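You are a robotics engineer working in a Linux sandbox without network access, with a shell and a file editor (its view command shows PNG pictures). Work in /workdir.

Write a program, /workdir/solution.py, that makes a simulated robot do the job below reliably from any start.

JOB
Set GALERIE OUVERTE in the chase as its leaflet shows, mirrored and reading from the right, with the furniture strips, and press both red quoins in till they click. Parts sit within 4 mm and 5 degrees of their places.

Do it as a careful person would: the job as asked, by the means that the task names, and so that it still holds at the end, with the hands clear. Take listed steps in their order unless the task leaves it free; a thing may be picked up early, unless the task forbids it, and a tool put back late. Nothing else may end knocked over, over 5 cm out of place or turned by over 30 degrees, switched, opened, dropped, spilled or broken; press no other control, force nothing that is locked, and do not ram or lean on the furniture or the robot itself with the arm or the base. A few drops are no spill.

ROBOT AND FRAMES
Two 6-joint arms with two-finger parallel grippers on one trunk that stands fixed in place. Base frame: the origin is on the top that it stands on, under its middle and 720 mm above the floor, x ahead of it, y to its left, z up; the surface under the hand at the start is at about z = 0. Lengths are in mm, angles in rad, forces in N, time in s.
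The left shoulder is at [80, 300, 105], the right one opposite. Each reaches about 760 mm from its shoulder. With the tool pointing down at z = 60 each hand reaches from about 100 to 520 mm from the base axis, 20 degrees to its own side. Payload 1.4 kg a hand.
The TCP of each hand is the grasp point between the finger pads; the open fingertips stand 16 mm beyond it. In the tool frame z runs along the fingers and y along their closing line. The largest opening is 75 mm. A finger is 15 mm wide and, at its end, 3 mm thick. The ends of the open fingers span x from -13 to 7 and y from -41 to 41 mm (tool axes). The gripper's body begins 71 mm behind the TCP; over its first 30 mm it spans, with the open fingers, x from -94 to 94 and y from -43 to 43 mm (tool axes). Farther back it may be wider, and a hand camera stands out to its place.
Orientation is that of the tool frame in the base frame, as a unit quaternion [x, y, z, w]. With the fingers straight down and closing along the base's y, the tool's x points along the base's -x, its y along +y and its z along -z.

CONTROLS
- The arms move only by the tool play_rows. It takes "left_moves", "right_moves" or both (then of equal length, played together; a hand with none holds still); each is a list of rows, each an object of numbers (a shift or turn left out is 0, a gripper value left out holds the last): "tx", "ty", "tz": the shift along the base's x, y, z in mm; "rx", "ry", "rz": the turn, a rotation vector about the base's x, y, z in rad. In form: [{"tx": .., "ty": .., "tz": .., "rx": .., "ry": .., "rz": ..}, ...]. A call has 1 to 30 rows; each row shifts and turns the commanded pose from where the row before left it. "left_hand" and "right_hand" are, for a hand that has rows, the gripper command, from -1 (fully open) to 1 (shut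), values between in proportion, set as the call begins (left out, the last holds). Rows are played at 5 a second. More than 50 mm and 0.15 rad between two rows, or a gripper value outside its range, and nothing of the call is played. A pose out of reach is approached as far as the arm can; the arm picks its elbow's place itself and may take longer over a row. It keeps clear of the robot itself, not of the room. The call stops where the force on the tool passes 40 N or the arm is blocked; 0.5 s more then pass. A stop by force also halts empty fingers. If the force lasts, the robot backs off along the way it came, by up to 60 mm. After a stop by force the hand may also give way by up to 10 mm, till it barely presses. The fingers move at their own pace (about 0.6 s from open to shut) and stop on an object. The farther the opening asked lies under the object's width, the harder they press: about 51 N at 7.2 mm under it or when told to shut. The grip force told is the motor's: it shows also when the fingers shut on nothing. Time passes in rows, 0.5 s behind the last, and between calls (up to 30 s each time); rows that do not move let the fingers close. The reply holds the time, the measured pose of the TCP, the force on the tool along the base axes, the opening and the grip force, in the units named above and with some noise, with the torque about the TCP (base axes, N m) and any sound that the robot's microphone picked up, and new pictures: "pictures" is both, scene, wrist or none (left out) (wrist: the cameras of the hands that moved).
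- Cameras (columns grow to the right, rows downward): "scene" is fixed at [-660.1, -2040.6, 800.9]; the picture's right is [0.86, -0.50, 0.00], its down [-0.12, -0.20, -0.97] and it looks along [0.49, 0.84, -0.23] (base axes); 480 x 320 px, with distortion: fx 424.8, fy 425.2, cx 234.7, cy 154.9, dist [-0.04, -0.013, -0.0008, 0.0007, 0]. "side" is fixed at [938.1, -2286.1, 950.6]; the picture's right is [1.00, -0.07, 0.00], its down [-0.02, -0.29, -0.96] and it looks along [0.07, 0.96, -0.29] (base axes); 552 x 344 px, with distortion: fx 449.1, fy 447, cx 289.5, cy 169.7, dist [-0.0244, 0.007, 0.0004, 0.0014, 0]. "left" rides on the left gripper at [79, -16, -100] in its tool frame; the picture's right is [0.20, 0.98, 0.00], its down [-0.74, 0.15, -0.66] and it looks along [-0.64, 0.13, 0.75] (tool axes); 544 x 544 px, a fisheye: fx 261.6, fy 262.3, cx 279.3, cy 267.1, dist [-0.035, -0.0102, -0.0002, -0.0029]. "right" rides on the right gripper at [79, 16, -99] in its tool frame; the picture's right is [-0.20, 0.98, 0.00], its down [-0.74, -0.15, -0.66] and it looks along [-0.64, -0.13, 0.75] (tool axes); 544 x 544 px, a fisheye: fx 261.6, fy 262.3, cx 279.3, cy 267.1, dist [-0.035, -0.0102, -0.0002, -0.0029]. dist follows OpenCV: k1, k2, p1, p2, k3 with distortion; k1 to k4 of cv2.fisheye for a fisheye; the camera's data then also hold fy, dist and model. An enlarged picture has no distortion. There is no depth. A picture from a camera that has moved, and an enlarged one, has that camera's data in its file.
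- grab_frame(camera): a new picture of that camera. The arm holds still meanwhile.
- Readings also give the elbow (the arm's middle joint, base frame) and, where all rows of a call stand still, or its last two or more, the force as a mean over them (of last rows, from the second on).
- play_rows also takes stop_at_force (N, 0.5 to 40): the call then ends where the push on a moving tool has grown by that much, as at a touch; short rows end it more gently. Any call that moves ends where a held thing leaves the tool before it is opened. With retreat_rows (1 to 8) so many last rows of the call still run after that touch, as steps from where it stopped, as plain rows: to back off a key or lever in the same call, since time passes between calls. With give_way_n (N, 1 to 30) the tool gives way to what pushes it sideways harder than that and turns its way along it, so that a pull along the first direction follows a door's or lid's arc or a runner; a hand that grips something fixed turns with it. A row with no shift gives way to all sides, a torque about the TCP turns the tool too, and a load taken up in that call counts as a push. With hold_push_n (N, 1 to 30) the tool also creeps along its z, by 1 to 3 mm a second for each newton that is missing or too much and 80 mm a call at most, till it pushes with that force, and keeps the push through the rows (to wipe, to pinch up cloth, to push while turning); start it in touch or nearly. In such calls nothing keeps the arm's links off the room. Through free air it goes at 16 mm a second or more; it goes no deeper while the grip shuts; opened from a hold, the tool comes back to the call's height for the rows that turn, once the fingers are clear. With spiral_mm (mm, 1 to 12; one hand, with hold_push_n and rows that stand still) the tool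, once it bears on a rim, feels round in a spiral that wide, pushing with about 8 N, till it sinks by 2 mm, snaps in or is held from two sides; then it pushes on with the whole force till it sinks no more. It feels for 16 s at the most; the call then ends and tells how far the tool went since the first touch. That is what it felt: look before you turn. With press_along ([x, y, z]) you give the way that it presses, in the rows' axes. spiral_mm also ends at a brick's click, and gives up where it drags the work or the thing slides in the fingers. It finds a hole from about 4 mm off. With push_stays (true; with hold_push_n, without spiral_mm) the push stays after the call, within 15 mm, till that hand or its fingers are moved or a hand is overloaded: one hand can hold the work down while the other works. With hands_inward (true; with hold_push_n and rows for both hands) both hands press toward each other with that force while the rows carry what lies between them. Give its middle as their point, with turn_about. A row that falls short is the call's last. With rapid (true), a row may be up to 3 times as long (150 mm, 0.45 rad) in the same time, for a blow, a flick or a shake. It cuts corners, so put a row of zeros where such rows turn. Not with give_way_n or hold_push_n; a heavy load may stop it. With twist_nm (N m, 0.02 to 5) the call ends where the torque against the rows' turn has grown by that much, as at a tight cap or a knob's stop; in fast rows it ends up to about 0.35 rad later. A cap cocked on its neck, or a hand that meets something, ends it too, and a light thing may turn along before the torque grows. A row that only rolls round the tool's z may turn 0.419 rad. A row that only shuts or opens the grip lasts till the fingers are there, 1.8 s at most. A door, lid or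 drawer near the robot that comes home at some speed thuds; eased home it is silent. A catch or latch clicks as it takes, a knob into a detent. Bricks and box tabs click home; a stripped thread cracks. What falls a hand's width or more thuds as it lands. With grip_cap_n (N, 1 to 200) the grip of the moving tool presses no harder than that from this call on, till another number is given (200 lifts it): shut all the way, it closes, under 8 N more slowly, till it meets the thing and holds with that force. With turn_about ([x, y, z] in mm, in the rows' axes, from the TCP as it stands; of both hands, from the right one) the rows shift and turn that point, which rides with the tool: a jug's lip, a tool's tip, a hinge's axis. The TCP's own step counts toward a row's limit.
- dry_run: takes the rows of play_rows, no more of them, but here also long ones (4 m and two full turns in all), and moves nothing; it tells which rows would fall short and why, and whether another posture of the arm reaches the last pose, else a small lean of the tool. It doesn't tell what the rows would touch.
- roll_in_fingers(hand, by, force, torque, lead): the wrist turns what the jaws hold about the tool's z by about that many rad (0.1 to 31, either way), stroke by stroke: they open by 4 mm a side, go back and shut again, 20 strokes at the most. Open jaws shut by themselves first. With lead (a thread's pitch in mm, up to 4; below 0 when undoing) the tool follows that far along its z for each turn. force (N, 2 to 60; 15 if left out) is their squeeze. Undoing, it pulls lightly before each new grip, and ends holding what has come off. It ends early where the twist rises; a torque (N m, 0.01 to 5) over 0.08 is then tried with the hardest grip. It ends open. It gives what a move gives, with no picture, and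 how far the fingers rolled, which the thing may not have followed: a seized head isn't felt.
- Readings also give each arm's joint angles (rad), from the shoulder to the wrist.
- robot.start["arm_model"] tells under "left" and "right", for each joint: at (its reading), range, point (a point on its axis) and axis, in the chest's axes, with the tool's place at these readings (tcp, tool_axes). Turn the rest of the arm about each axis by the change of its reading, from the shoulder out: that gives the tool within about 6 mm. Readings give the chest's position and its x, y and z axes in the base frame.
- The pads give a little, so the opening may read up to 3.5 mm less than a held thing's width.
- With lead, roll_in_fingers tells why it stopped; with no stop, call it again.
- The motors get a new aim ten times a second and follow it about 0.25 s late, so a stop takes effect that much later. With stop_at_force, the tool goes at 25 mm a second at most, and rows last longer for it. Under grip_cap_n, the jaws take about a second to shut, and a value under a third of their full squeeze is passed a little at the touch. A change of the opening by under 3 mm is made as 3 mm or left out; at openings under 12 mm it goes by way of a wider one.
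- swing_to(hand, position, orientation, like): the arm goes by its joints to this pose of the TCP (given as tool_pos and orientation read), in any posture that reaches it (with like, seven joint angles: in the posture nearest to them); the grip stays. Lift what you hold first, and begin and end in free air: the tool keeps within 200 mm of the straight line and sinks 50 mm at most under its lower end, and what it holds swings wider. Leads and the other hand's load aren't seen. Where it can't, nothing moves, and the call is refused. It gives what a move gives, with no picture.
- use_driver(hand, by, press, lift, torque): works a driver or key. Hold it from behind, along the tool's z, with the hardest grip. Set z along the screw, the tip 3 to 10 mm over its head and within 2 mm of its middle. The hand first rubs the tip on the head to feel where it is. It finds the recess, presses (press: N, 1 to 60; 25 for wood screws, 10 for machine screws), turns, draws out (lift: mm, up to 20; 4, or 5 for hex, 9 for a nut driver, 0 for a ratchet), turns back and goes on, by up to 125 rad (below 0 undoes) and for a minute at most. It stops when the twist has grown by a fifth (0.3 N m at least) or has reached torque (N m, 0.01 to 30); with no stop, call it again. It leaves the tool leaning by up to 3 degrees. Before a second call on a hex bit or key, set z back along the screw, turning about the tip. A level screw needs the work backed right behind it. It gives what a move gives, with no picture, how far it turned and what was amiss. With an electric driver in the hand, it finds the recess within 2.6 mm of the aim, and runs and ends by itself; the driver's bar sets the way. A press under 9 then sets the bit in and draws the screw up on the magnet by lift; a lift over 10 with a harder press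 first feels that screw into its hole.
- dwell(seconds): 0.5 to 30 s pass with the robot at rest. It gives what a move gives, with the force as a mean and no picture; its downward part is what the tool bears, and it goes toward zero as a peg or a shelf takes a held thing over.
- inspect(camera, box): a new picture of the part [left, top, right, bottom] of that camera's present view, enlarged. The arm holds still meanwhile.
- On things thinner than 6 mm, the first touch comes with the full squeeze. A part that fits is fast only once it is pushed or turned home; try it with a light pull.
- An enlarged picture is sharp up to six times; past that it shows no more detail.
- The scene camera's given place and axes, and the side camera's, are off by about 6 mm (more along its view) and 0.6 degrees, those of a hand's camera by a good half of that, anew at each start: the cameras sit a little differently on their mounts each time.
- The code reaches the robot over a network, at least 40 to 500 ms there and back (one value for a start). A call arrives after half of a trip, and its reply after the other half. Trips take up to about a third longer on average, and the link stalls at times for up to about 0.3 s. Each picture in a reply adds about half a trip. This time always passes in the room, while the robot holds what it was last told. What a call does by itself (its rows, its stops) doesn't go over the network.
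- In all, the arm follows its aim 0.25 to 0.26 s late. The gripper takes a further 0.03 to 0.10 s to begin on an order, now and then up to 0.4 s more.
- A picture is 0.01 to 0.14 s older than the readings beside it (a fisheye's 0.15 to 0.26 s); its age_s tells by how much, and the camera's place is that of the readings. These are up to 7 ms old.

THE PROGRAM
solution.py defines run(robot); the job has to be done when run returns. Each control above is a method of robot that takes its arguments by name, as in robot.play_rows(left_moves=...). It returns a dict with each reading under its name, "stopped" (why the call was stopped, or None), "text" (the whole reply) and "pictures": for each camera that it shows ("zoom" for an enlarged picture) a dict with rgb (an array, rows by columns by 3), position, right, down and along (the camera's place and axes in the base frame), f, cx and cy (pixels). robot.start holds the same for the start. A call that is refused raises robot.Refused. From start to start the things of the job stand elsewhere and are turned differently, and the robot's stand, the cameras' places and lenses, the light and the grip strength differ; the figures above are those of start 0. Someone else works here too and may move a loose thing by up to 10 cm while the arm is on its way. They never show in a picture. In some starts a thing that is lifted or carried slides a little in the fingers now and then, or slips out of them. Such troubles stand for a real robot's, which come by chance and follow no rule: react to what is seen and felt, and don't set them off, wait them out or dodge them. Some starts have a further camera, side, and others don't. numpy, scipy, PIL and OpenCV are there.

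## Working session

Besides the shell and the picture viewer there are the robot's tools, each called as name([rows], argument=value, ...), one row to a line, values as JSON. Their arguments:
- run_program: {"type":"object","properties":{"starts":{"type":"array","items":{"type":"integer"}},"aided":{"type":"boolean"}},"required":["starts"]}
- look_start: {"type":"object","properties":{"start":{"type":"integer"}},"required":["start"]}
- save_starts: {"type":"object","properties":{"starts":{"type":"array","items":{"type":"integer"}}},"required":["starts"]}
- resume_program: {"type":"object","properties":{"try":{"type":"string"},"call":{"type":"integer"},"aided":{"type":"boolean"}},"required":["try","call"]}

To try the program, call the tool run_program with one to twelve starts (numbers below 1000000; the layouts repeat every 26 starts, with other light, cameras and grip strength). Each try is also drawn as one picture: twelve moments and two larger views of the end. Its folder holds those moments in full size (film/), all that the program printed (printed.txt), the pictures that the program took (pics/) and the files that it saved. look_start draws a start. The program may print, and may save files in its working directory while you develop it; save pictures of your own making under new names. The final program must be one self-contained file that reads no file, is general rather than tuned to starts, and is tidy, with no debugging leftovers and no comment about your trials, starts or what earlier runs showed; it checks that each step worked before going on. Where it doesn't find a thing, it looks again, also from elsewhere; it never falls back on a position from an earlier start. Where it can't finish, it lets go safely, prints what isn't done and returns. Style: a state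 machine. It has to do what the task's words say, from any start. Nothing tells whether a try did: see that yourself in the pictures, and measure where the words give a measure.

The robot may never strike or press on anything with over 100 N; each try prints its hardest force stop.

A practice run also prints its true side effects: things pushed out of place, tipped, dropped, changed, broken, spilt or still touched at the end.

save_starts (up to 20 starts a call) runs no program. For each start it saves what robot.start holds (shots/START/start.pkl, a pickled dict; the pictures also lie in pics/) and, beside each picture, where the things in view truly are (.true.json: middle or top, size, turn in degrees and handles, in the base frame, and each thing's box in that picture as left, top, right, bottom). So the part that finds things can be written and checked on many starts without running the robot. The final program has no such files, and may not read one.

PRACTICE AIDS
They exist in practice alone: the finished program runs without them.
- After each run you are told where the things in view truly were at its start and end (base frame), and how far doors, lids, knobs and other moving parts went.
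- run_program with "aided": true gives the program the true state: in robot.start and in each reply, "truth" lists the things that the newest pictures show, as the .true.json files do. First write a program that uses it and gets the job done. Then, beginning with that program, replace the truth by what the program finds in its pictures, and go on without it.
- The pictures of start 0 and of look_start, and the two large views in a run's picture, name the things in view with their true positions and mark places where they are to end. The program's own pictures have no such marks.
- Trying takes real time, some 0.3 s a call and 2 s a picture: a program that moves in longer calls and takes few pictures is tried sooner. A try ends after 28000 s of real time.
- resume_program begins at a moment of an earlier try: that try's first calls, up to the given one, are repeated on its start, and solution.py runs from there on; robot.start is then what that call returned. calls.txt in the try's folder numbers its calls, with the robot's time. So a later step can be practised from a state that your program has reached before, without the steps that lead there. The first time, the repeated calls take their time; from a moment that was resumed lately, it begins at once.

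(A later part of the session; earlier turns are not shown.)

```bash
cd /workdir/dev && cat p1_model.py
```

```text
"""Sets GALERIE OUVERTE in the chase, adds the furniture and presses the quoins home.

The hand cameras are located against a model of the things on the board, so that every
move is made in the board's frame and not by the motors' readings alone.  The right hand
sets all parts; the left hand passes over those that lie beyond the right one's reach.
Lengths are in mm and angles in rad.
"""
import copy
import enum
import itertools
from collections import Counter
from dataclasses import dataclass
from typing import NamedTuple

import cv2
import numpy as np
from scipy.spatial.transform import Rotation

# ---------------------------------------------------------------------------- poses

AHEAD, RIGHTWARD, UP = np.array([(1.0, 0, 0), (0, -1.0, 0), (0, 0, 1.0)])


def pose(position=(0, 0, 0), rotation=None):
    matrix = np.eye(4)
    matrix[:3, 3] = position
    if rotation is not None:
        matrix[:3, :3] = rotation
    return matrix


def turn(vector):
    return pose(rotation=Rotation.from_rotvec(vector).as_matrix())


def flat(x, y, z, yaw=0.0):
    return pose((x, y, z)) @ turn((0, 0, yaw))


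def inverse(matrix):
    return pose(-matrix[:3, :3].T @ matrix[:3, 3], matrix[:3, :3].T)


def apply(matrix, points):
    return np.asarray(points, float) @ matrix[:3, :3].T + matrix[:3, 3]


def nudged(matrix, step):
    """The pose shifted by step[:3] and turned about its own origin by step[3:]."""
    return pose(matrix[:3, 3] + step[:3], turn(step[3:])[:3, :3] @ matrix[:3, :3])


def difference(matrix, other):
    """The step that nudges other to matrix."""
    rotation = Rotation.from_matrix(matrix[:3, :3] @ other[:3, :3].T)
    return np.r_[matrix[:3, 3] - other[:3, 3], rotation.as_rotvec()]


def yaw_of(matrix):
    return np.arctan2(-matrix[0, 1], matrix[1, 1])


def wrap(angle, period=2 * np.pi):
    return (angle + period / 2) % period - period / 2


def length(vector):
    return float(np.linalg.norm(vector))


def raising(direction):
    """The least turn that makes a direction point up."""
    axis = np.cross(direction, UP)
    angle = np.arctan2(length(axis), direction[2])
    return turn(angle * (axis / length(axis) if length(axis) > 1e-9 else AHEAD))


def tilt_of(matrix):
    return np.arccos(np.clip(matrix[2, 2], -1, 1))


def laid_flat(matrix):
    """The nearest attitude in which a box lies on one of its faces."""
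    axis = np.abs(matrix[2, :3]).argmax()
    return raising(matrix[:3, axis] * np.sign(matrix[2, axis])) @ pose(rotation=matrix[:3, :3])


# ---------------------------------------------------------------------------- the things
# A thing's origin is the middle of its underside.  As set in the chase, its x points
# away from the robot and its y to the left.

BOARD_TOP = 12.0
BOARD_SIZE = (318.0, 798.0, 12.0)
CHASE_SIZE = (168.0, 234.0, 16.0)
HOLLOW = (138.0, 204.0)
FLOOR = 3.0
SEATS = (-55.0, 55.0)
QUOIN_PROUD = 2.2
LETTER_DEPTH, LETTER_HEIGHT, SHOULDER = 42.0, 23.0, 20.0
LETTER_WIDTH = {"G": 31.0, "A": 33.0, "L": 25.6, "E": 24.0, "R": 29.5, "I": 17.5,
                "O": 27.7, "U": 26.4, "V": 30.0, "T": 23.0}
BAR_SIZE = {"long strip": (17.0, 186.0, 16.0), "short strip": (17.0, 119.0, 16.0),
            "quoin": (18.0, 50.0, 18.0)}

#GLYPHS#

# Usual colours of the materials: lit from above, and on a side.
COLOURS = {
    "table": ((98, 122, 97), (98, 122, 97)),
    "board": ((201, 166, 108), (105, 80, 42)),
    "wood": ((198, 156, 94), (113, 78, 36)),
    "ink": ((75, 71, 63), (34, 25, 16)),
    "iron": ((112, 112, 107), (29, 30, 29)),
    "outer iron": ((112, 112, 107), (72, 57, 35)),
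    "white": ((175, 172, 162), (90, 90, 86)),
    "mark": ((177, 60, 52), (177, 60, 52)),
    "long strip": ((160, 102, 60), (54, 28, 10)),
    "short strip": ((130, 72, 53), (53, 29, 20)),
    "quoin": ((190, 76, 68), (81, 24, 14)),
}
MATERIAL = {name: 2 * index for index, name in enumerate(COLOURS)}
PALETTE = np.array([colour for pair in COLOURS.values() for colour in pair], float)
GLYPH_SCALE = 8


def block(size, centre=(0.0, 0.0), foot=0.0):
    low = np.array([centre[0] - size[0] / 2, centre[1] - size[1] / 2, foot])
    return low, low + size


def points_along(start, end, spacing, margin):
    span = length(end - start)
    count = max(int((span - 2 * margin) / spacing), 1)
    share = (margin + (np.arange(count) + 0.5) * (span - 2 * margin) / count) / span
    return start + share[:, None] * (end - start), np.tile((end - start) / span, (count, 1))


def box_edges(low, high, spacing, top_only=False):
    ring = np.array([(low[0], low[1]), (high[0], low[1]), (high[0], high[1]), (low[0], high[1])])
    lines = []
    for here, there in zip(ring, np.roll(ring, -1, axis=0)):
        lines.append((np.r_[here, high[2]], np.r_[there, high[2]]))
        if not top_only:
            lines.append((np.r_[here, low[2]], np.r_[there, low[2]]))
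            lines.append((np.r_[here, low[2]], np.r_[here, high[2]]))
    return [points_along(a, b, spacing, 1.2) for a, b in lines if length(b - a) > 3]


class Thing:
    """A rigid thing made of boxes, with points on its edges for fitting it to pictures."""

    def __init__(self, kind, place=None):
        self.kind = kind
        self.pose = np.eye(4) if place is None else place
        self.is_letter = kind in LETTER_WIDTH
        self.glyph = None
        if kind == "board":
            self.size = np.array(BOARD_SIZE)
            self.boxes = [(*block(self.size), "board")]
            edges = box_edges(*block(self.size), 5.0)
        elif kind == "chase":
            edges = self._shape_chase()
        elif self.is_letter:
            self.size = np.array([LETTER_DEPTH, LETTER_WIDTH[kind], LETTER_HEIGHT])
            body = block((*self.size[:2], SHOULDER))
            self.boxes = [(*body, "wood")]
            edges = box_edges(*body, 3.0)
        else:
            self.size = np.array(BAR_SIZE[kind])
            self.boxes = [(*block(self.size), kind)]
            edges = box_edges(*block(self.size), 2.0)
            if kind == "quoin":
                stripe = block((2.4, 44.0, 0.05), foot=self.size[2])
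                self.boxes.append((*stripe, "white"))
                edges += box_edges(*stripe, 3.0, top_only=True)
        self.relief_from = sum(len(points) for points, _ in edges)
        if self.is_letter and kind in GLYPHS:
            edges += self._shape_glyph()
        self.points = np.vstack([points for points, _ in edges])
        self.tangents = np.vstack([tangents for _, tangents in edges])

    def _shape_chase(self):
        self.size = np.array(CHASE_SIZE)
        depth, width, height = CHASE_SIZE
        rim = (depth - HOLLOW[0]) / 2
        self.boxes = [(*block((depth, width, FLOOR)), "iron")]
        for side in (-1, 1):
            self.boxes.append((*block((rim, width, height), (side * (depth - rim) / 2, 0)), "iron"))
            self.boxes.append((*block((depth, rim, height), (0, side * (width - rim) / 2)), "iron"))
            self.boxes.append((*block((0.1, width, height), (side * depth / 2, 0)), "outer iron"))
            self.boxes.append((*block((depth, 0.1, height), (0, side * width / 2)), "outer iron"))
        edges = box_edges(*block(self.size), 2.5)
        edges += box_edges(*block((*HOLLOW, height)), 2.5, top_only=True)
        for seat in SEATS:
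            mark = block((4.0, 50.0, 0.05), (-HOLLOW[0] / 2 - 4.0, seat), height)
            self.boxes.append((*mark, "mark"))
            edges += box_edges(*mark, 2.5, top_only=True)
            for side in (-1, 1):
                tick = block((16.0, 2.5, 3.0), (-HOLLOW[0] / 2 + 8.0, seat + side * 27.0), FLOOR)
                self.boxes.append((*tick, "white"))
        return edges

    def _shape_glyph(self):
        outlines = [np.array(ring.split(), float).reshape(-1, 2) / 10 for ring in GLYPHS[self.kind]]
        self.glyph = np.zeros((48 * GLYPH_SCALE, 48 * GLYPH_SCALE), np.uint8)
        cv2.fillPoly(self.glyph, [np.round((ring[:, ::-1] + 24) * GLYPH_SCALE).astype(np.int32)
                                  for ring in outlines], 1)
        edges = []
        for ring in outlines:
            corners = np.c_[ring, np.full(len(ring), LETTER_HEIGHT)]
            for a, b in zip(corners, np.roll(corners, -1, axis=0)):
                if length(b - a) > 1.5:
                    edges.append(points_along(a, b, 1.6, 0.5))
        return edges

    def inked(self, points):
        cell = np.clip(np.round((points[:, :2] + 24) * GLYPH_SCALE), 0, len(self.glyph) - 1).astype(int)
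        return self.glyph[cell[:, 0], cell[:, 1]] > 0

    def edges_from(self, eye):
        """Edge points and their directions in the board's frame, as they show from the eye."""
        points = self.points.copy()
        relief, along = points[self.relief_from:], self.tangents[self.relief_from:]
        to_eye = apply(inverse(self.pose), eye) - relief
        facing = along[:, 1] * to_eye[:, 0] - along[:, 0] * to_eye[:, 1] > 0
        relief[facing, 2] = SHOULDER
        return apply(self.pose, points), self.tangents @ self.pose[:3, :3].T

    def hit(self, eye, rays):
        """For each ray, the distance to this thing and the index of the colour met there."""
        eye, rays = apply(inverse(self.pose), eye), rays @ self.pose[:3, :3]
        rays = np.where(np.abs(rays) < 1e-9, 1e-9, rays)
        distance, colour = np.full(len(rays), np.inf), np.zeros(len(rays), int)
        for low, high, material in self.boxes:
            first, second = (low - eye) / rays, (high - eye) / rays
            entries = np.minimum(first, second)
            entry = entries.max(axis=1)
            met = (entry <= np.maximum(first, second).min(axis=1)) & (entry > 0) & (entry < distance)
            distance[met] = entry[met]
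            colour[met] = MATERIAL[material] + (np.abs(self.pose[2, entries[met].argmax(axis=1)]) < 0.7)
        if self.glyph is not None:
            for level in np.linspace(LETTER_HEIGHT, SHOULDER + 0.05, 4):
                entry = (level - eye[2]) / rays[:, 2]
                met = (entry > 0) & (entry < distance) & self.inked(eye + entry[:, None] * rays)
                distance[met] = entry[met]
                colour[met] = MATERIAL["ink"] + (level < LETTER_HEIGHT or self.pose[2, 2] < 0.7)
        return distance, colour

    def at(self, place):
        twin = copy.copy(self)
        twin.pose = place
        return twin

    @property
    def centre(self):
        return apply(self.pose, (0, 0, self.size[2] / 2))

    @property
    def foot(self):
        """The point under the thing's middle that is level with its lowest corner."""
        return self.centre - UP * (np.abs(self.pose[2, :3]) @ self.size / 2)

    def stood(self, attitude, foot):
        return self.at(pose(foot - self.at(attitude).foot) @ attitude)

    def corners(self, margin=0.0):
        signs = np.array(list(itertools.product((-1, 1), repeat=3)))
        return self.centre + (signs * (self.size / 2 + margin)) @ self.pose[:3, :3].T


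def cast(things, eye, rays):
    """For each ray: the distance, the index of the thing (-1 for the table) and the colour met."""
    distance = eye[2] / np.maximum(-rays[:, 2], 1e-6)
    owner, colour = np.full(len(rays), -1), np.full(len(rays), MATERIAL["table"])
    for index, thing in enumerate(things):
        offset = thing.centre - eye
        near = np.flatnonzero(offset @ offset - (rays @ offset) ** 2 < thing.size @ thing.size / 4 + 1)
        if len(near):
            reach, met_colour = thing.hit(eye, rays[near])
            met = reach < distance[near]
            distance[near[met]], owner[near[met]], colour[near[met]] = reach[met], index, met_colour[met]
    return distance, owner, colour
```

```bash
cd /workdir/dev && cat p2_vision.py p2b_detect.py
```

```text
# ---------------------------------------------------------------------------- pictures

TIP = 16.0
# Sections of a finger: height in the tool's z, its span in x, and its thickness in front.
FINGER = ((TIP, -5.9, 6.2, 2.6), (-10.0, -26.2, 6.2, 7.2), (-35.0, -43.0, 7.5, 20.0),
          (-56.0, -52.0, 9.0, 33.0), (-72.0, -52.0, 12.0, 33.0))
PALM = np.array([(x, y, z) for x in (-55, 14) for y in (-70, -20, 20, 70) for z in (-69, -100, -150)])


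def finger_corners(section, side, opening):
    height, back, front, thickness = section
    return [(x, side * (opening / 2 + y), height)
            for x, y in ((back, 0), (front, 0), (front, thickness), (back, 2.6))]


def camera_pose(picture):
    axes = np.array([picture["right"], picture["down"], picture["along"]]).T
    return pose(picture["position"], Rotation.from_matrix(axes).as_matrix())


def tone(rgb):
    """Brightness, redness and greenness on a log scale, where a colour cast is only an offset."""
    red, green, blue = np.moveaxis(np.log(np.maximum(rgb, 0) + 10.0), -1, 0)
    return np.stack([(red + green + blue) / 3, red - blue, green - (red + blue) / 2], axis=-1)


PALETTE_TONE = tone(PALETTE)
# How the scatter of an edge's change in brightness, redness and greenness grows with each of them.
EDGE_SCATTER = np.array([(0.45, 0.25, 0.06), (0.12, 0.42, 0.12), (0.1, 0.1, 0.4)])


def square_grid(centre, count, cell):
    steps = np.arange(-count, count + 1) * cell
    return centre + np.stack(np.meshgrid(steps, steps, 0, indexing="ij"), axis=-1)[:, :, 0]


class View:
    """A hand camera's picture, with the camera's pose in the board's frame."""

    def __init__(self, picture, camera, mount, opening):
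        self.picture, self.pose = picture, camera
        self.rgb = picture["rgb"].astype(np.float32)
        self.focal = np.array([picture["f"], picture.get("fy", picture["f"])])
        self.middle = np.array([picture["cx"], picture["cy"]])
        self.lens = picture["dist"] if picture.get("model") == "fisheye" else None
        self.clear = self._clear_pixels(mount, opening)
        self.rgb *= self._white_balance()

    @property
    def eye(self):
        return self.pose[:3, 3]

    def _bend(self, angle):
        k, square = self.lens, angle * angle
        return 1 + square * (k[0] + square * (k[1] + square * (k[2] + square * k[3])))

    def pixels_of(self, local):
        if self.lens is None:
            scale = 1 / np.maximum(local[:, 2], 1e-3)
        else:
            radius = np.hypot(local[:, 0], local[:, 1]) + 1e-9
            angle = np.minimum(np.arctan2(radius, local[:, 2]), 1.3)
            scale = angle * self._bend(angle) / radius
        return local[:, :2] * scale[:, None] * self.focal + self.middle

    def project(self, points):
        return self.pixels_of(apply(inverse(self.pose), points))

    def rays(self, pixels):
        plane = (pixels - self.middle) / self.focal
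        radius = np.hypot(plane[:, 0], plane[:, 1]) + 1e-9
        angle = np.arctan(radius) if self.lens is None else radius
        for _ in range(0 if self.lens is None else 6):
            angle = radius / self._bend(np.minimum(angle, 1.3))
        return np.c_[plane * (np.sin(angle) / radius)[:, None], np.cos(angle)] @ self.pose[:3, :3].T

    def _clear_pixels(self, mount, opening):
        """Marks the pixels that show the room, and not the hand or the lens's dark rim."""
        rows, columns = self.rgb.shape[:2]
        clear = np.zeros((rows, columns), np.uint8)
        if self.lens is None:
            clear[3:-3, 3:-3] = 1
        else:
            cv2.circle(clear, tuple(int(v) for v in np.round(self.middle)), min(rows, columns) // 2 - 6, 1, -1)
            clear[:3], clear[-3:], clear[:, :3], clear[:, -3:] = 0, 0, 0, 0
        solids = [finger_corners(a, side, opening) + finger_corners(b, side, opening)
                  for side in (-1, 1) for a, b in zip(FINGER, FINGER[1:])]
        for solid in solids + [PALM]:
            hull = cv2.convexHull(np.round(self.pixels_of(apply(inverse(mount), solid))).astype(np.int32))
            cv2.fillConvexPoly(clear, hull, 0)
        return cv2.erode(clear, np.ones((7, 7), np.uint8))

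    def _white_balance(self):
        """Gains for the three channels that give the board its usual colour."""
        pixels = self.project(square_grid((*self.eye[:2], BOARD_TOP), 50, 5.0).reshape(-1, 3))
        colours = self.colours_at(pixels[None])[0, self.is_clear(pixels)]
        usual = seen = PALETTE[MATERIAL["board"]]
        for share in (1.0, 0.7, 0.5, 0.5):
            alike = np.all(np.abs(tone(colours) - tone(seen)) < share * np.array([0.9, 0.4, 0.2]), axis=1)
            if alike.sum() > 100:
                seen = np.median(colours[alike], axis=0)
        return usual / seen

    def is_clear(self, pixels):
        cell = np.round(np.clip(pixels, 0, np.array(self.clear.shape[::-1]) - 1)).astype(int)
        return self.clear[cell[..., 1], cell[..., 0]] > 0

    def colours_at(self, pixels):
        pixels = pixels.astype(np.float32)
        return cv2.remap(self.rgb, pixels[..., 0], pixels[..., 1], cv2.INTER_LINEAR)


def mount_by_fingers(view, mount, opening):
    """The camera's pose on the tool, shifted until the fingers' outline lies on their picture."""
    lines = []
    for side in (-1, 1):
        tip, middle, root = (np.array(finger_corners(section, side, opening)) for section in FINGER[:3])
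        outline = [root[0], middle[0], tip[0], tip[1], tip[2], middle[2]][::side]
        spacings = (4.0, 2.5, 2.0, 0.25, 1.5)[::side]
        lines += [points_along(a, b, spacing, 0.4) for a, b, spacing in zip(outline, outline[1:], spacings)]
    points, tangents = (np.vstack(column) for column in zip(*lines))
    local = apply(inverse(mount), points)
    along = view.pixels_of(local + 0.3 * tangents @ mount[:3, :3]) - view.pixels_of(local)
    normals = along[:, ::-1] * (1, -1) / np.linalg.norm(along, axis=1)[:, None]
    shift = np.zeros(3)
    for span, step, width in ((10.0, 1.0, 1.5), (1.2, 0.2, 0.8)):
        steps = np.arange(-span, span + 0.01, step)
        shifts = shift + np.stack(np.meshgrid(steps, steps, 1.5 * steps), axis=-1).reshape(-1, 3)
        pixels = view.pixels_of((local + shifts[:, None]).reshape(-1, 3)).reshape(len(shifts), -1, 2)
        outside, inside = (view.colours_at(pixels + k * width * normals).max(axis=2) for k in (1, -1))
        shift = shifts[np.minimum(outside - inside, 70).sum(axis=1).argmax()]
    return mount @ pose(-shift)


def expected_edges(view, things, wanted):
    """The visible edge points of the wanted things, with the change of tone across each."""
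    owner = np.concatenate([np.full(len(thing.points), index) for index, thing in enumerate(wanted)])
    lengthwise = np.concatenate([np.abs(thing.tangents[:, 1]) > 0.7 for thing in wanted])
    points, tangents = (np.vstack(column) for column in zip(*(thing.edges_from(view.eye) for thing in wanted)))
    pixels = view.project(points)
    along = view.project(points + 0.5 * tangents) - pixels
    stretch = np.linalg.norm(along, axis=1) + 1e-9
    normals = along[:, ::-1] * (1, -1) / stretch[:, None]
    keep = view.is_clear(pixels) & (stretch > 0.15)
    owner, lengthwise, points, pixels, normals, stretch = (
        a[keep] for a in (owner, lengthwise, points, pixels, normals, stretch))
    offset = points - view.eye
    reach = np.linalg.norm(offset, axis=1)
    rays = [offset / reach[:, None]] + [view.rays(pixels + s * normals) for s in (-0.3, 0.3, -1.6, 1.6, -3.6, 3.6)]
    distance, _, colour = (a.reshape(7, -1) for a in cast(things, view.eye, np.vstack(rays)))
    at, beside, beyond = colour[1:3], colour[3:5], colour[5:]
    change = PALETTE_TONE[beside[1]] - PALETTE_TONE[beside[0]]
    contrast = np.linalg.norm(change / (0.3, 0.12, 0.08), axis=1)
    keep = (distance[0] > reach - 0.7) & (contrast > 1.1) & (at[0] != at[1]) & np.all(at // 2 == beside // 2, axis=0)
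    edge_on = np.any((at % 2 == 1) & (at // 2 != MATERIAL["ink"] // 2) & (at != beyond), axis=0)
    weight = np.minimum(stretch * 2.5, 1.0) * np.minimum(contrast / 3, 1.0) * np.where(edge_on, 0.25, 1.0)
    return tuple(a[keep] for a in (owner, lengthwise, points, pixels, normals, change, weight))


def find_edges(view, pixels, normals, change, radius, count=3):
    """Searches along each normal for steps of the expected kind; gives their offsets and merits."""
    offsets = np.arange(-radius - 2, radius + 2.01, 0.5)
    line = pixels[:, None] + offsets[None, :, None] * normals[:, None]
    side = normals[:, None, ::-1] * (0.8, -0.8)
    profile = sum(view.colours_at(line + k * side) for k in (-1, 0, 1)) / 3
    tones = tone(profile)
    seen = tones[:, 8:] - tones[:, :-8]
    spread = (0.25, 0.07, 0.05) + np.abs(change) @ EDGE_SCATTER
    direction = change / spread ** 2
    response = np.einsum("nsk,nk->ns", seen, direction) / np.einsum("nk,nk->n", change, direction)[:, None]
    mismatch = (((seen - change[:, None]) / spread[:, None]) ** 2).sum(axis=2)
    per_channel = direction @ np.array([(1 / 3, 1 / 3, 1 / 3), (1, 0, -1), (-0.5, 1, -0.5)])
    slope = (profile[:, 6:-2] + profile[:, 5:-3] - profile[:, 3:-5] - profile[:, 2:-6])
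    step = profile[:, 8:] - profile[:, :-8]
    axis = step + 0.5 * step * (per_channel[:, None] * step > 0)
    sharp = np.einsum("nsk,nsk->ns", slope, axis) / (np.linalg.norm(axis, axis=2) + 1e-6)
    before, here, after = sharp[:, :-2], sharp[:, 1:-1], sharp[:, 2:]
    peak = (here >= before) & (here > after) & (response[:, 1:-1] > 0.3) & view.is_clear(line[:, 5:-5])
    merit = peak * np.minimum(response[:, 1:-1], 1.0) / (1 + mismatch[:, 1:-1] / 4)
    place = offsets[5:-5] + 0.25 * (before - after) / np.minimum(before - 2 * here + after, -1e-6)
    best = np.argsort(-merit, axis=1)[:, :count]
    return np.take_along_axis(place, best, axis=1), np.take_along_axis(merit, best, axis=1)


class Found(NamedTuple):
    """How many of a thing's edge points are in sight, and the share of them that the picture shows:
    of all, and of the lengthwise or the crosswise ones, whichever is less."""
    sight: float = 0.0
    share: float = 0.0
    both_ways: float = 0.0


def fit(view, things, spreads, radii=(10, 6, 3, 2)):
    """Moves the view and the things in spreads so that the things' edges meet those in the picture.

    spreads gives, for the view and for each thing that is to be used, how far it may be off in
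    x, y, z and about these axes (0 for what is known).  Gives what was found of each thing.
    """
    used = [thing for thing in things if thing in spreads]
    movers = [view] + used
    starts = [mover.pose for mover in movers]
    stiffness = 1 / np.maximum(np.concatenate([spreads[mover] for mover in movers]), 1e-6) ** 2
    for radius in radii:
        owner, lengthwise, points, pixels, normals, change, weight = expected_edges(view, things, used)
        if len(owner) < 5:
            return {thing: Found() for thing in used}
        owner = owner + 1
        place, merit = find_edges(view, pixels, normals, change, radius)
        frames = np.array([mover.pose for mover in movers])[owner]
        local = np.einsum("nji,nj->ni", frames[:, :3, :3], points - frames[:, :3, 3])
        rows = np.arange(len(owner))
        for scale in np.geomspace(0.6 * radius, max(0.25 * radius, 0.6), 4):
            frames = np.array([mover.pose for mover in movers])[owner]
            lever = np.einsum("nij,nj->ni", frames[:, :3, :3], local)
            points = lever + frames[:, :3, 3]
            now = view.project(points)
            gaps = place - np.einsum("nk,nk->n", now - pixels, normals)[:, None]
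            liking = merit / (1 + (gaps / scale) ** 2) ** 2
            choice = liking.argmax(axis=1)
            gap, trust = gaps[rows, choice], liking[rows, choice] * weight / scale ** 2
            pull = np.stack([np.einsum("nk,nk->n", view.project(points + 0.1 * axis) - now, normals) * 10
                             for axis in np.eye(3)], axis=1)
            jacobian = np.zeros((len(owner), len(movers), 6))
            jacobian[:, 0] = -np.c_[pull, np.cross(points - view.eye, pull)]
            jacobian[rows, owner] = np.c_[pull, np.cross(lever, pull)]
            jacobian = jacobian.reshape(len(owner), -1)
            drift = np.concatenate([difference(mover.pose, start) for mover, start in zip(movers, starts)])
            step = np.linalg.solve((jacobian.T * trust) @ jacobian + np.diag(stiffness),
                                   jacobian.T @ (trust * gap) - stiffness * drift)
            for mover, part in zip(movers, step.reshape(-1, 6)):
                mover.pose = nudged(mover.pose, part)
    found = (np.abs(gap) < 1.0) & (merit[rows, choice] > 0.15)
    sight, hits = (np.bincount(2 * owner + lengthwise, amount, 2 * len(movers)).reshape(-1, 2)
                   for amount in (weight, weight * found))
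    shares = hits.sum(axis=1) / np.maximum(sight.sum(axis=1), 1e-6)
    both_ways = ((hits + 4 * shares[:, None]) / (sight + 4)).min(axis=1)
    return dict(zip(used, map(Found, sight.sum(axis=1)[1:], shares[1:], both_ways[1:])))


# ---------------------------------------------------------------------------- finding things

MODELS = {kind: Thing(kind) for kind in ("board", "chase", *LETTER_WIDTH, *BAR_SIZE)}
TWO_WAYS_ALIKE = ("board", "O", "I", *BAR_SIZE)
SHARP_RANGE = 340.0
# How far a pose may be off in x, y, z and about these axes.
KNOWN = np.zeros(6)
RESTING = np.array([0.7, 0.7, 0.0, 0.0, 0.0, 0.012])
SLID = np.array([4.0, 4.0, 0.0, 0.0, 0.0, 0.1])
LEANING = np.array([4.0, 4.0, 0.5, 0.15, 0.15, 0.1])
CAMERA = np.array([3.0, 3.0, 3.0, 0.02, 0.02, 0.02])


class Patch:
    """A square of a picture as seen from above, with how much better each colour of the palette
    explains each of its cells than the known things do."""

    def __init__(self, view, things, centre, radius, cell):
        self.eye, self.cell = view.eye, cell
        self.points = square_grid(centre, int(radius / cell), cell)
        shape = self.points.shape[:2]
        self.rays = (self.points - self.eye) / np.linalg.norm(self.points - self.eye, axis=2, keepdims=True)
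        pixels = view.project(self.points.reshape(-1, 3)).reshape(*shape, 2)
        errors = (tone(view.colours_at(pixels)) - PALETTE_TONE[:, None, None]) / (0.33, 0.11, 0.06)
        self.known = cast(things, self.eye, self.rays.reshape(-1, 3))[2].reshape(shape)
        # Where nothing is known there may be anything, so a colour that doesn't fit counts less there.
        most = np.where(self.known == MATERIAL["table"], 5, 12)
        misfit = np.minimum((errors ** 2).sum(axis=3), most).astype(np.float32)
        self.gains = (np.take_along_axis(misfit, self.known[None], axis=0) - misfit) * view.is_clear(pixels)

    def match(self, thing, reach):
        """Shifts a thing from the patch's middle to where it gains most; gives the gain and the thing."""
        border = int(reach / self.cell)
        rays = self.rays[border:-border, border:-border]
        distance, colour = (a.reshape(rays.shape[:2]) for a in thing.hit(self.eye, rays.reshape(-1, 3)))
        scores = sum(cv2.matchTemplate(self.gains[index], np.float32((colour == index) & (distance < np.inf)),
                                       cv2.TM_CCORR) for index in np.unique(colour[distance < np.inf]))
        shift = (np.array(np.unravel_index(scores.argmax(), scores.shape)) - border) * self.cell
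        return scores.max() * self.cell ** 2, thing.at(pose((*shift, 0)) @ thing.pose)


def best_matches(view, things, candidates, reach):
    """Tries candidates that stand at one spot; gives (gain, thing) pairs, the best first."""
    size = max(length(thing.size) for thing in candidates)
    patch = Patch(view, things, candidates[0].centre, size / 2 + 15 + reach, max(1.5, size / 100))
    return sorted((patch.match(thing, reach) for thing in candidates), key=lambda pair: -pair[0])


def search(view, things, kinds, foot, reach):
    """The few things of these kinds, standing near foot, that best explain the picture, with their gains."""
    step = np.pi / (12 if kinds[0] in LETTER_WIDTH else 24)
    candidates = [MODELS[kind].at(flat(*foot, yaw)) for kind in kinds
                  for yaw in np.arange(-np.pi / 2, (0.5 if kind in TWO_WAYS_ALIKE else 1.5) * np.pi - 0.01, step)]
    matches, results = best_matches(view, things, candidates, reach), []
    for gain, thing in matches:
        if len(results) == 4 or (results and gain < 0.7 * matches[0][0]):
            break
        if not any(is_alike(thing, other) for _, other in results):
            for angle, near in ((step / 2, reach / 2), (step / 5, reach / 4)):
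                turned = [thing.at(nudged(thing.pose, np.r_[np.zeros(5), k * angle])) for k in (0, -1, 1)]
                gain, thing = best_matches(view, things, turned, max(near, 3))[0]
            results.append((gain, thing))
    return results


def search_fallen(view, things, kind, centre, reach):
    """The few poses, of any attitude, in which a part near centre best explains the picture."""
    if "strip" in kind:
        ups, yaws = [(0, slope, 1) for slope in np.arange(-0.45, 0.5, 0.15)], np.arange(24) * np.pi / 24
    else:
        ups = [up for up in itertools.product(range(-2, 3), repeat=3) if np.abs(up).max() == 2]
        yaws = np.arange(16) * np.pi / 8
    model = MODELS[kind]

    def posed(attitude, middle):
        return model.at(pose(middle - model.at(attitude).centre) @ attitude)
    candidates = [posed(turn(yaw * UP) @ raising(up), centre) for up in ups for yaw in yaws]
    results = []
    for gain, thing in best_matches(view, things, candidates, reach):
        if len(results) == 6:
            break
        if all(length(difference(thing.pose, other.pose)[3:]) > 0.6 for _, other in results):
            for angle in (0.5 * yaws[1], 0.25 * yaws[1], 0.15 * yaws[1]):
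                steps = angle * np.r_[[np.zeros(3)], np.eye(3), -np.eye(3)]
                gain, thing = best_matches(view, things, [posed(turn(step) @ thing.pose, thing.centre)
                                                          for step in steps], 4)[0]
            results.append((gain, thing))
    return results


def is_alike(thing, other):
    """Tells whether two things are of one kind and face about the same way."""
    period = np.pi if thing.kind in TWO_WAYS_ALIKE else 2 * np.pi
    return thing.kind == other.kind and abs(wrap(yaw_of(thing.pose) - yaw_of(other.pose), period)) < 0.5


def corners_in_sight(view, thing):
    corners = thing.corners().reshape(4, 2, 3).mean(axis=1)
    return view.is_clear(view.project(corners)) & (np.linalg.norm(corners - view.eye, axis=1) < 1.3 * SHARP_RANGE)


def camera_over_board(view):
    """The camera's pose in the board's own frame, or None unless a corner of the board shows."""
    as_read = view.pose
    for tilt in ((0, 0), (0, 0.09), (0, -0.09), (0.09, 0), (-0.09, 0)):
        view.pose = nudged(as_read, np.r_[0, 0, 0, tilt, 0])
        _, board = search(view, [], ["board"], (*view.eye[:2], 0), 450)[0]
        spreads = {view: np.array([0, 0, 8, 0.07, 0.07, 0]), board: 5 * SLID}
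        found = fit(view, [board], spreads, (30, 20, 12, 8, 5, 3, 2))[board]
        if found.sight > 50 and found.both_ways > 0.75 and corners_in_sight(view, board).any():
            return inverse(board.pose) @ view.pose
    return None


def strange_spots(view, things):
    """Middle and area of each patch on the board that the known things don't explain."""
    patch = Patch(view, things, (*view.eye[:2], BOARD_TOP + 10), 270, 3.0)
    bare = np.isin(patch.known, (MATERIAL["board"], MATERIAL["iron"]))
    near = np.linalg.norm(patch.points - view.eye, axis=2) < SHARP_RANGE
    odd = np.uint8((patch.gains[MATERIAL["wood"]:].max(axis=0) > 5) & bare & near)
    odd = cv2.morphologyEx(cv2.morphologyEx(odd, cv2.MORPH_OPEN, np.ones((2, 2))), cv2.MORPH_CLOSE, np.ones((3, 3)))
    count, labels = cv2.connectedComponents(odd)
    blobs = sorted((patch.points[labels == label] for label in range(1, count)), key=len, reverse=True)
    return [(blob.mean(axis=0), len(blob) * patch.cell ** 2) for blob in blobs if len(blob) > 30]


def height_under(things, point):
    return 200.0 - cast(things, np.array([*point[:2], 200.0]), np.array([[0.0, 0.0, -1.0]]))[0][0]


def best_fit(view, things, thing, guesses, enough=0.7):
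    """Fits a thing from each guess of its pose, spread and handicap until one suits well; keeps the best."""
    outcomes = []
    for start, spread, handicap in guesses:
        thing.pose = start
        found = fit(view, things + [thing], {view: KNOWN, thing: spread}, (9, 6, 3, 2))[thing]
        outcomes.append(((found.share + found.both_ways) / 2 - handicap, found, thing.pose))
        if outcomes[-1][0] > enough:
            break
    _, found, thing.pose = max(outcomes, key=lambda outcome: outcome[0])
    return found


def flat_or_leaning(view, thing):
    """Guesses for a thing that looks as if it stood flat at its place, but may lean on something."""
    to_eye = (view.eye - thing.centre) / (view.eye - thing.centre)[2]
    return [(pose(lift * to_eye) @ thing.pose, spread, handicap)
            for lift, spread, handicap in ((0, SLID, 0), (1.5, LEANING, 0.1), (7, LEANING, 0.2))]


def identify(view, things, foot, families, least_gain=1.5):
    """The thing that stands near foot, by its colours and its edges, or None if none shows clearly.

    families gives lists of kinds of like size, each with how far its middle may lie from foot.
    """
    results = [result for kinds, reach in families for result in search(view, things, kinds, foot, reach)]
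    best_gain, rated = max(gain for gain, _ in results), [(0.0, Found(), None)] * 2
    for gain, thing in results:
        if gain > max(0.5 * best_gain, least_gain * thing.size[0] * thing.size[1]):
            found = best_fit(view, things, thing, flat_or_leaning(view, thing))
            rated.append((gain * found.share, found, thing))
    (rival_merit, _, _), (merit, found, thing) = sorted(rated, key=lambda rating: rating[0])[-2:]
    is_clear = found.sight > 25 and found.both_ways > 0.5 and not (thing.is_letter and rival_merit > 0.9 * merit)
    return thing if is_clear else None


# ---------------------------------------------------------------------------- the scene

PART_FAMILIES = ((list(LETTER_WIDTH), 18), (["quoin"], 18), (["short strip"], 50), (["long strip"], 80))


def overlap(outline, other):
    hulls = [cv2.convexHull(np.float32(points[:, :2])) for points in (outline, other)]
    return cv2.intersectConvexConvex(*hulls)[0]


class Scene:
    """What is known of the board, the chase, the loose parts and the parts that are set."""

    def __init__(self, board):
        self.board, self.chase, self.loose, self.set = board, None, [], []
        self.chase_was = None

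    @property
    def things(self):
        return [self.board] + self.loose + ([self.chase] + self.set if self.chase else [])

    def without(self, thing):
        return [other for other in self.things if other is not thing]

    def locate(self, view, held):
        """Fits the view and the things in it; gives what fit gives, or None if they don't agree."""
        starts = {mover: mover.pose for mover in self.things + [view]}
        outcomes = []
        for doubt, radii in ((1, (12, 9, 6, 4, 2)), (3, (28, 18, 12, 9, 6, 4, 2))):
            spreads = {**dict.fromkeys(self.things, RESTING), self.board: KNOWN, view: doubt * CAMERA}
            found = fit(view, self.things + held, spreads, radii)
            agreed = sum(sight * share for sight, share, _ in found.values() if share > 0.55)
            outcomes.append((agreed, found, {mover: mover.pose for mover in starts}))
            for mover, start in starts.items():
                mover.pose = start
            if agreed > 0.7 * sum(each.sight for each in found.values()):
                break
        agreed, found, poses = max(outcomes, key=lambda outcome: outcome[0])
        if agreed < 50:
            return None
        view.pose = poses[view]
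        for thing, (sight, share, _) in found.items():
            if sight > 15 and share > 0.5 and length(thing.centre - view.eye) < SHARP_RANGE:
                thing.pose = poses[thing]
        return found

    def may_be_there(self, view, held, part):
        """Tells whether the colours at a part's place look more like the part than like its absence."""
        return best_matches(view, self.without(part) + held, [part], 3)[0][0] > 0.5 * part.size[0] * part.size[1]

    def forget_missing(self, view, held, found):
        """Drops the chase and the loose parts that are not where they were."""
        def is_amiss(thing, sight, share):
            is_near = length(thing.centre - view.eye) < SHARP_RANGE
            return is_near and found[thing].sight > sight and found[thing].both_ways < share
        self.loose = [part for part in self.loose
                      if not is_amiss(part, 30, 0.35) or self.may_be_there(view, held, part)]
        if self.chase and is_amiss(self.chase, 100, 0.25):
            self.chase, self.chase_was = None, self.chase.pose

    def discover(self, view, held):
        """Adds the things that show whole in the view and are not yet known."""
        for spot, area in strange_spots(view, self.things + held):
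            if any(length((spot - part.centre)[:2]) < 12 for part in self.loose + self.set):
                continue
            foot = (*spot[:2], height_under(self.things, spot))
            if area < 7000:
                part = identify(view, self.things + held, foot, PART_FAMILIES)
                if part and corners_in_sight(view, part).all():
                    self.add(part)
            elif not self.chase:
                chase = identify(view, self.things + held, foot, [(["chase"], 120)])
                if chase and corners_in_sight(view, chase).sum() >= 2:
                    self.chase = chase
                    for part in self.set:
                        part.pose = chase.pose @ inverse(self.chase_was) @ part.pose

    def add(self, part):
        """Takes in a part, in place of any that was thought to stand there."""
        self.loose = [other for other in self.loose if overlap(other.corners(), part.corners()) < 100]
        self.loose.append(part)

    def is_free(self, outline, but=None):
        """Tells whether nothing but one thing stands on the board within an outline."""
        return not any(overlap(outline, thing.corners()) > 0 for thing in self.without(but)[1:])

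    def is_clear(self, points, but):
        """Tells whether no point lies in or under a thing other than one."""
        for thing in self.without(but)[1:]:
            local = apply(inverse(thing.pose), points)
            for low, high, _ in thing.boxes:
                if np.any(np.all(local < high, axis=1) & np.all(local[:, :2] > low[:2], axis=1)):
                    return False
        return True
```

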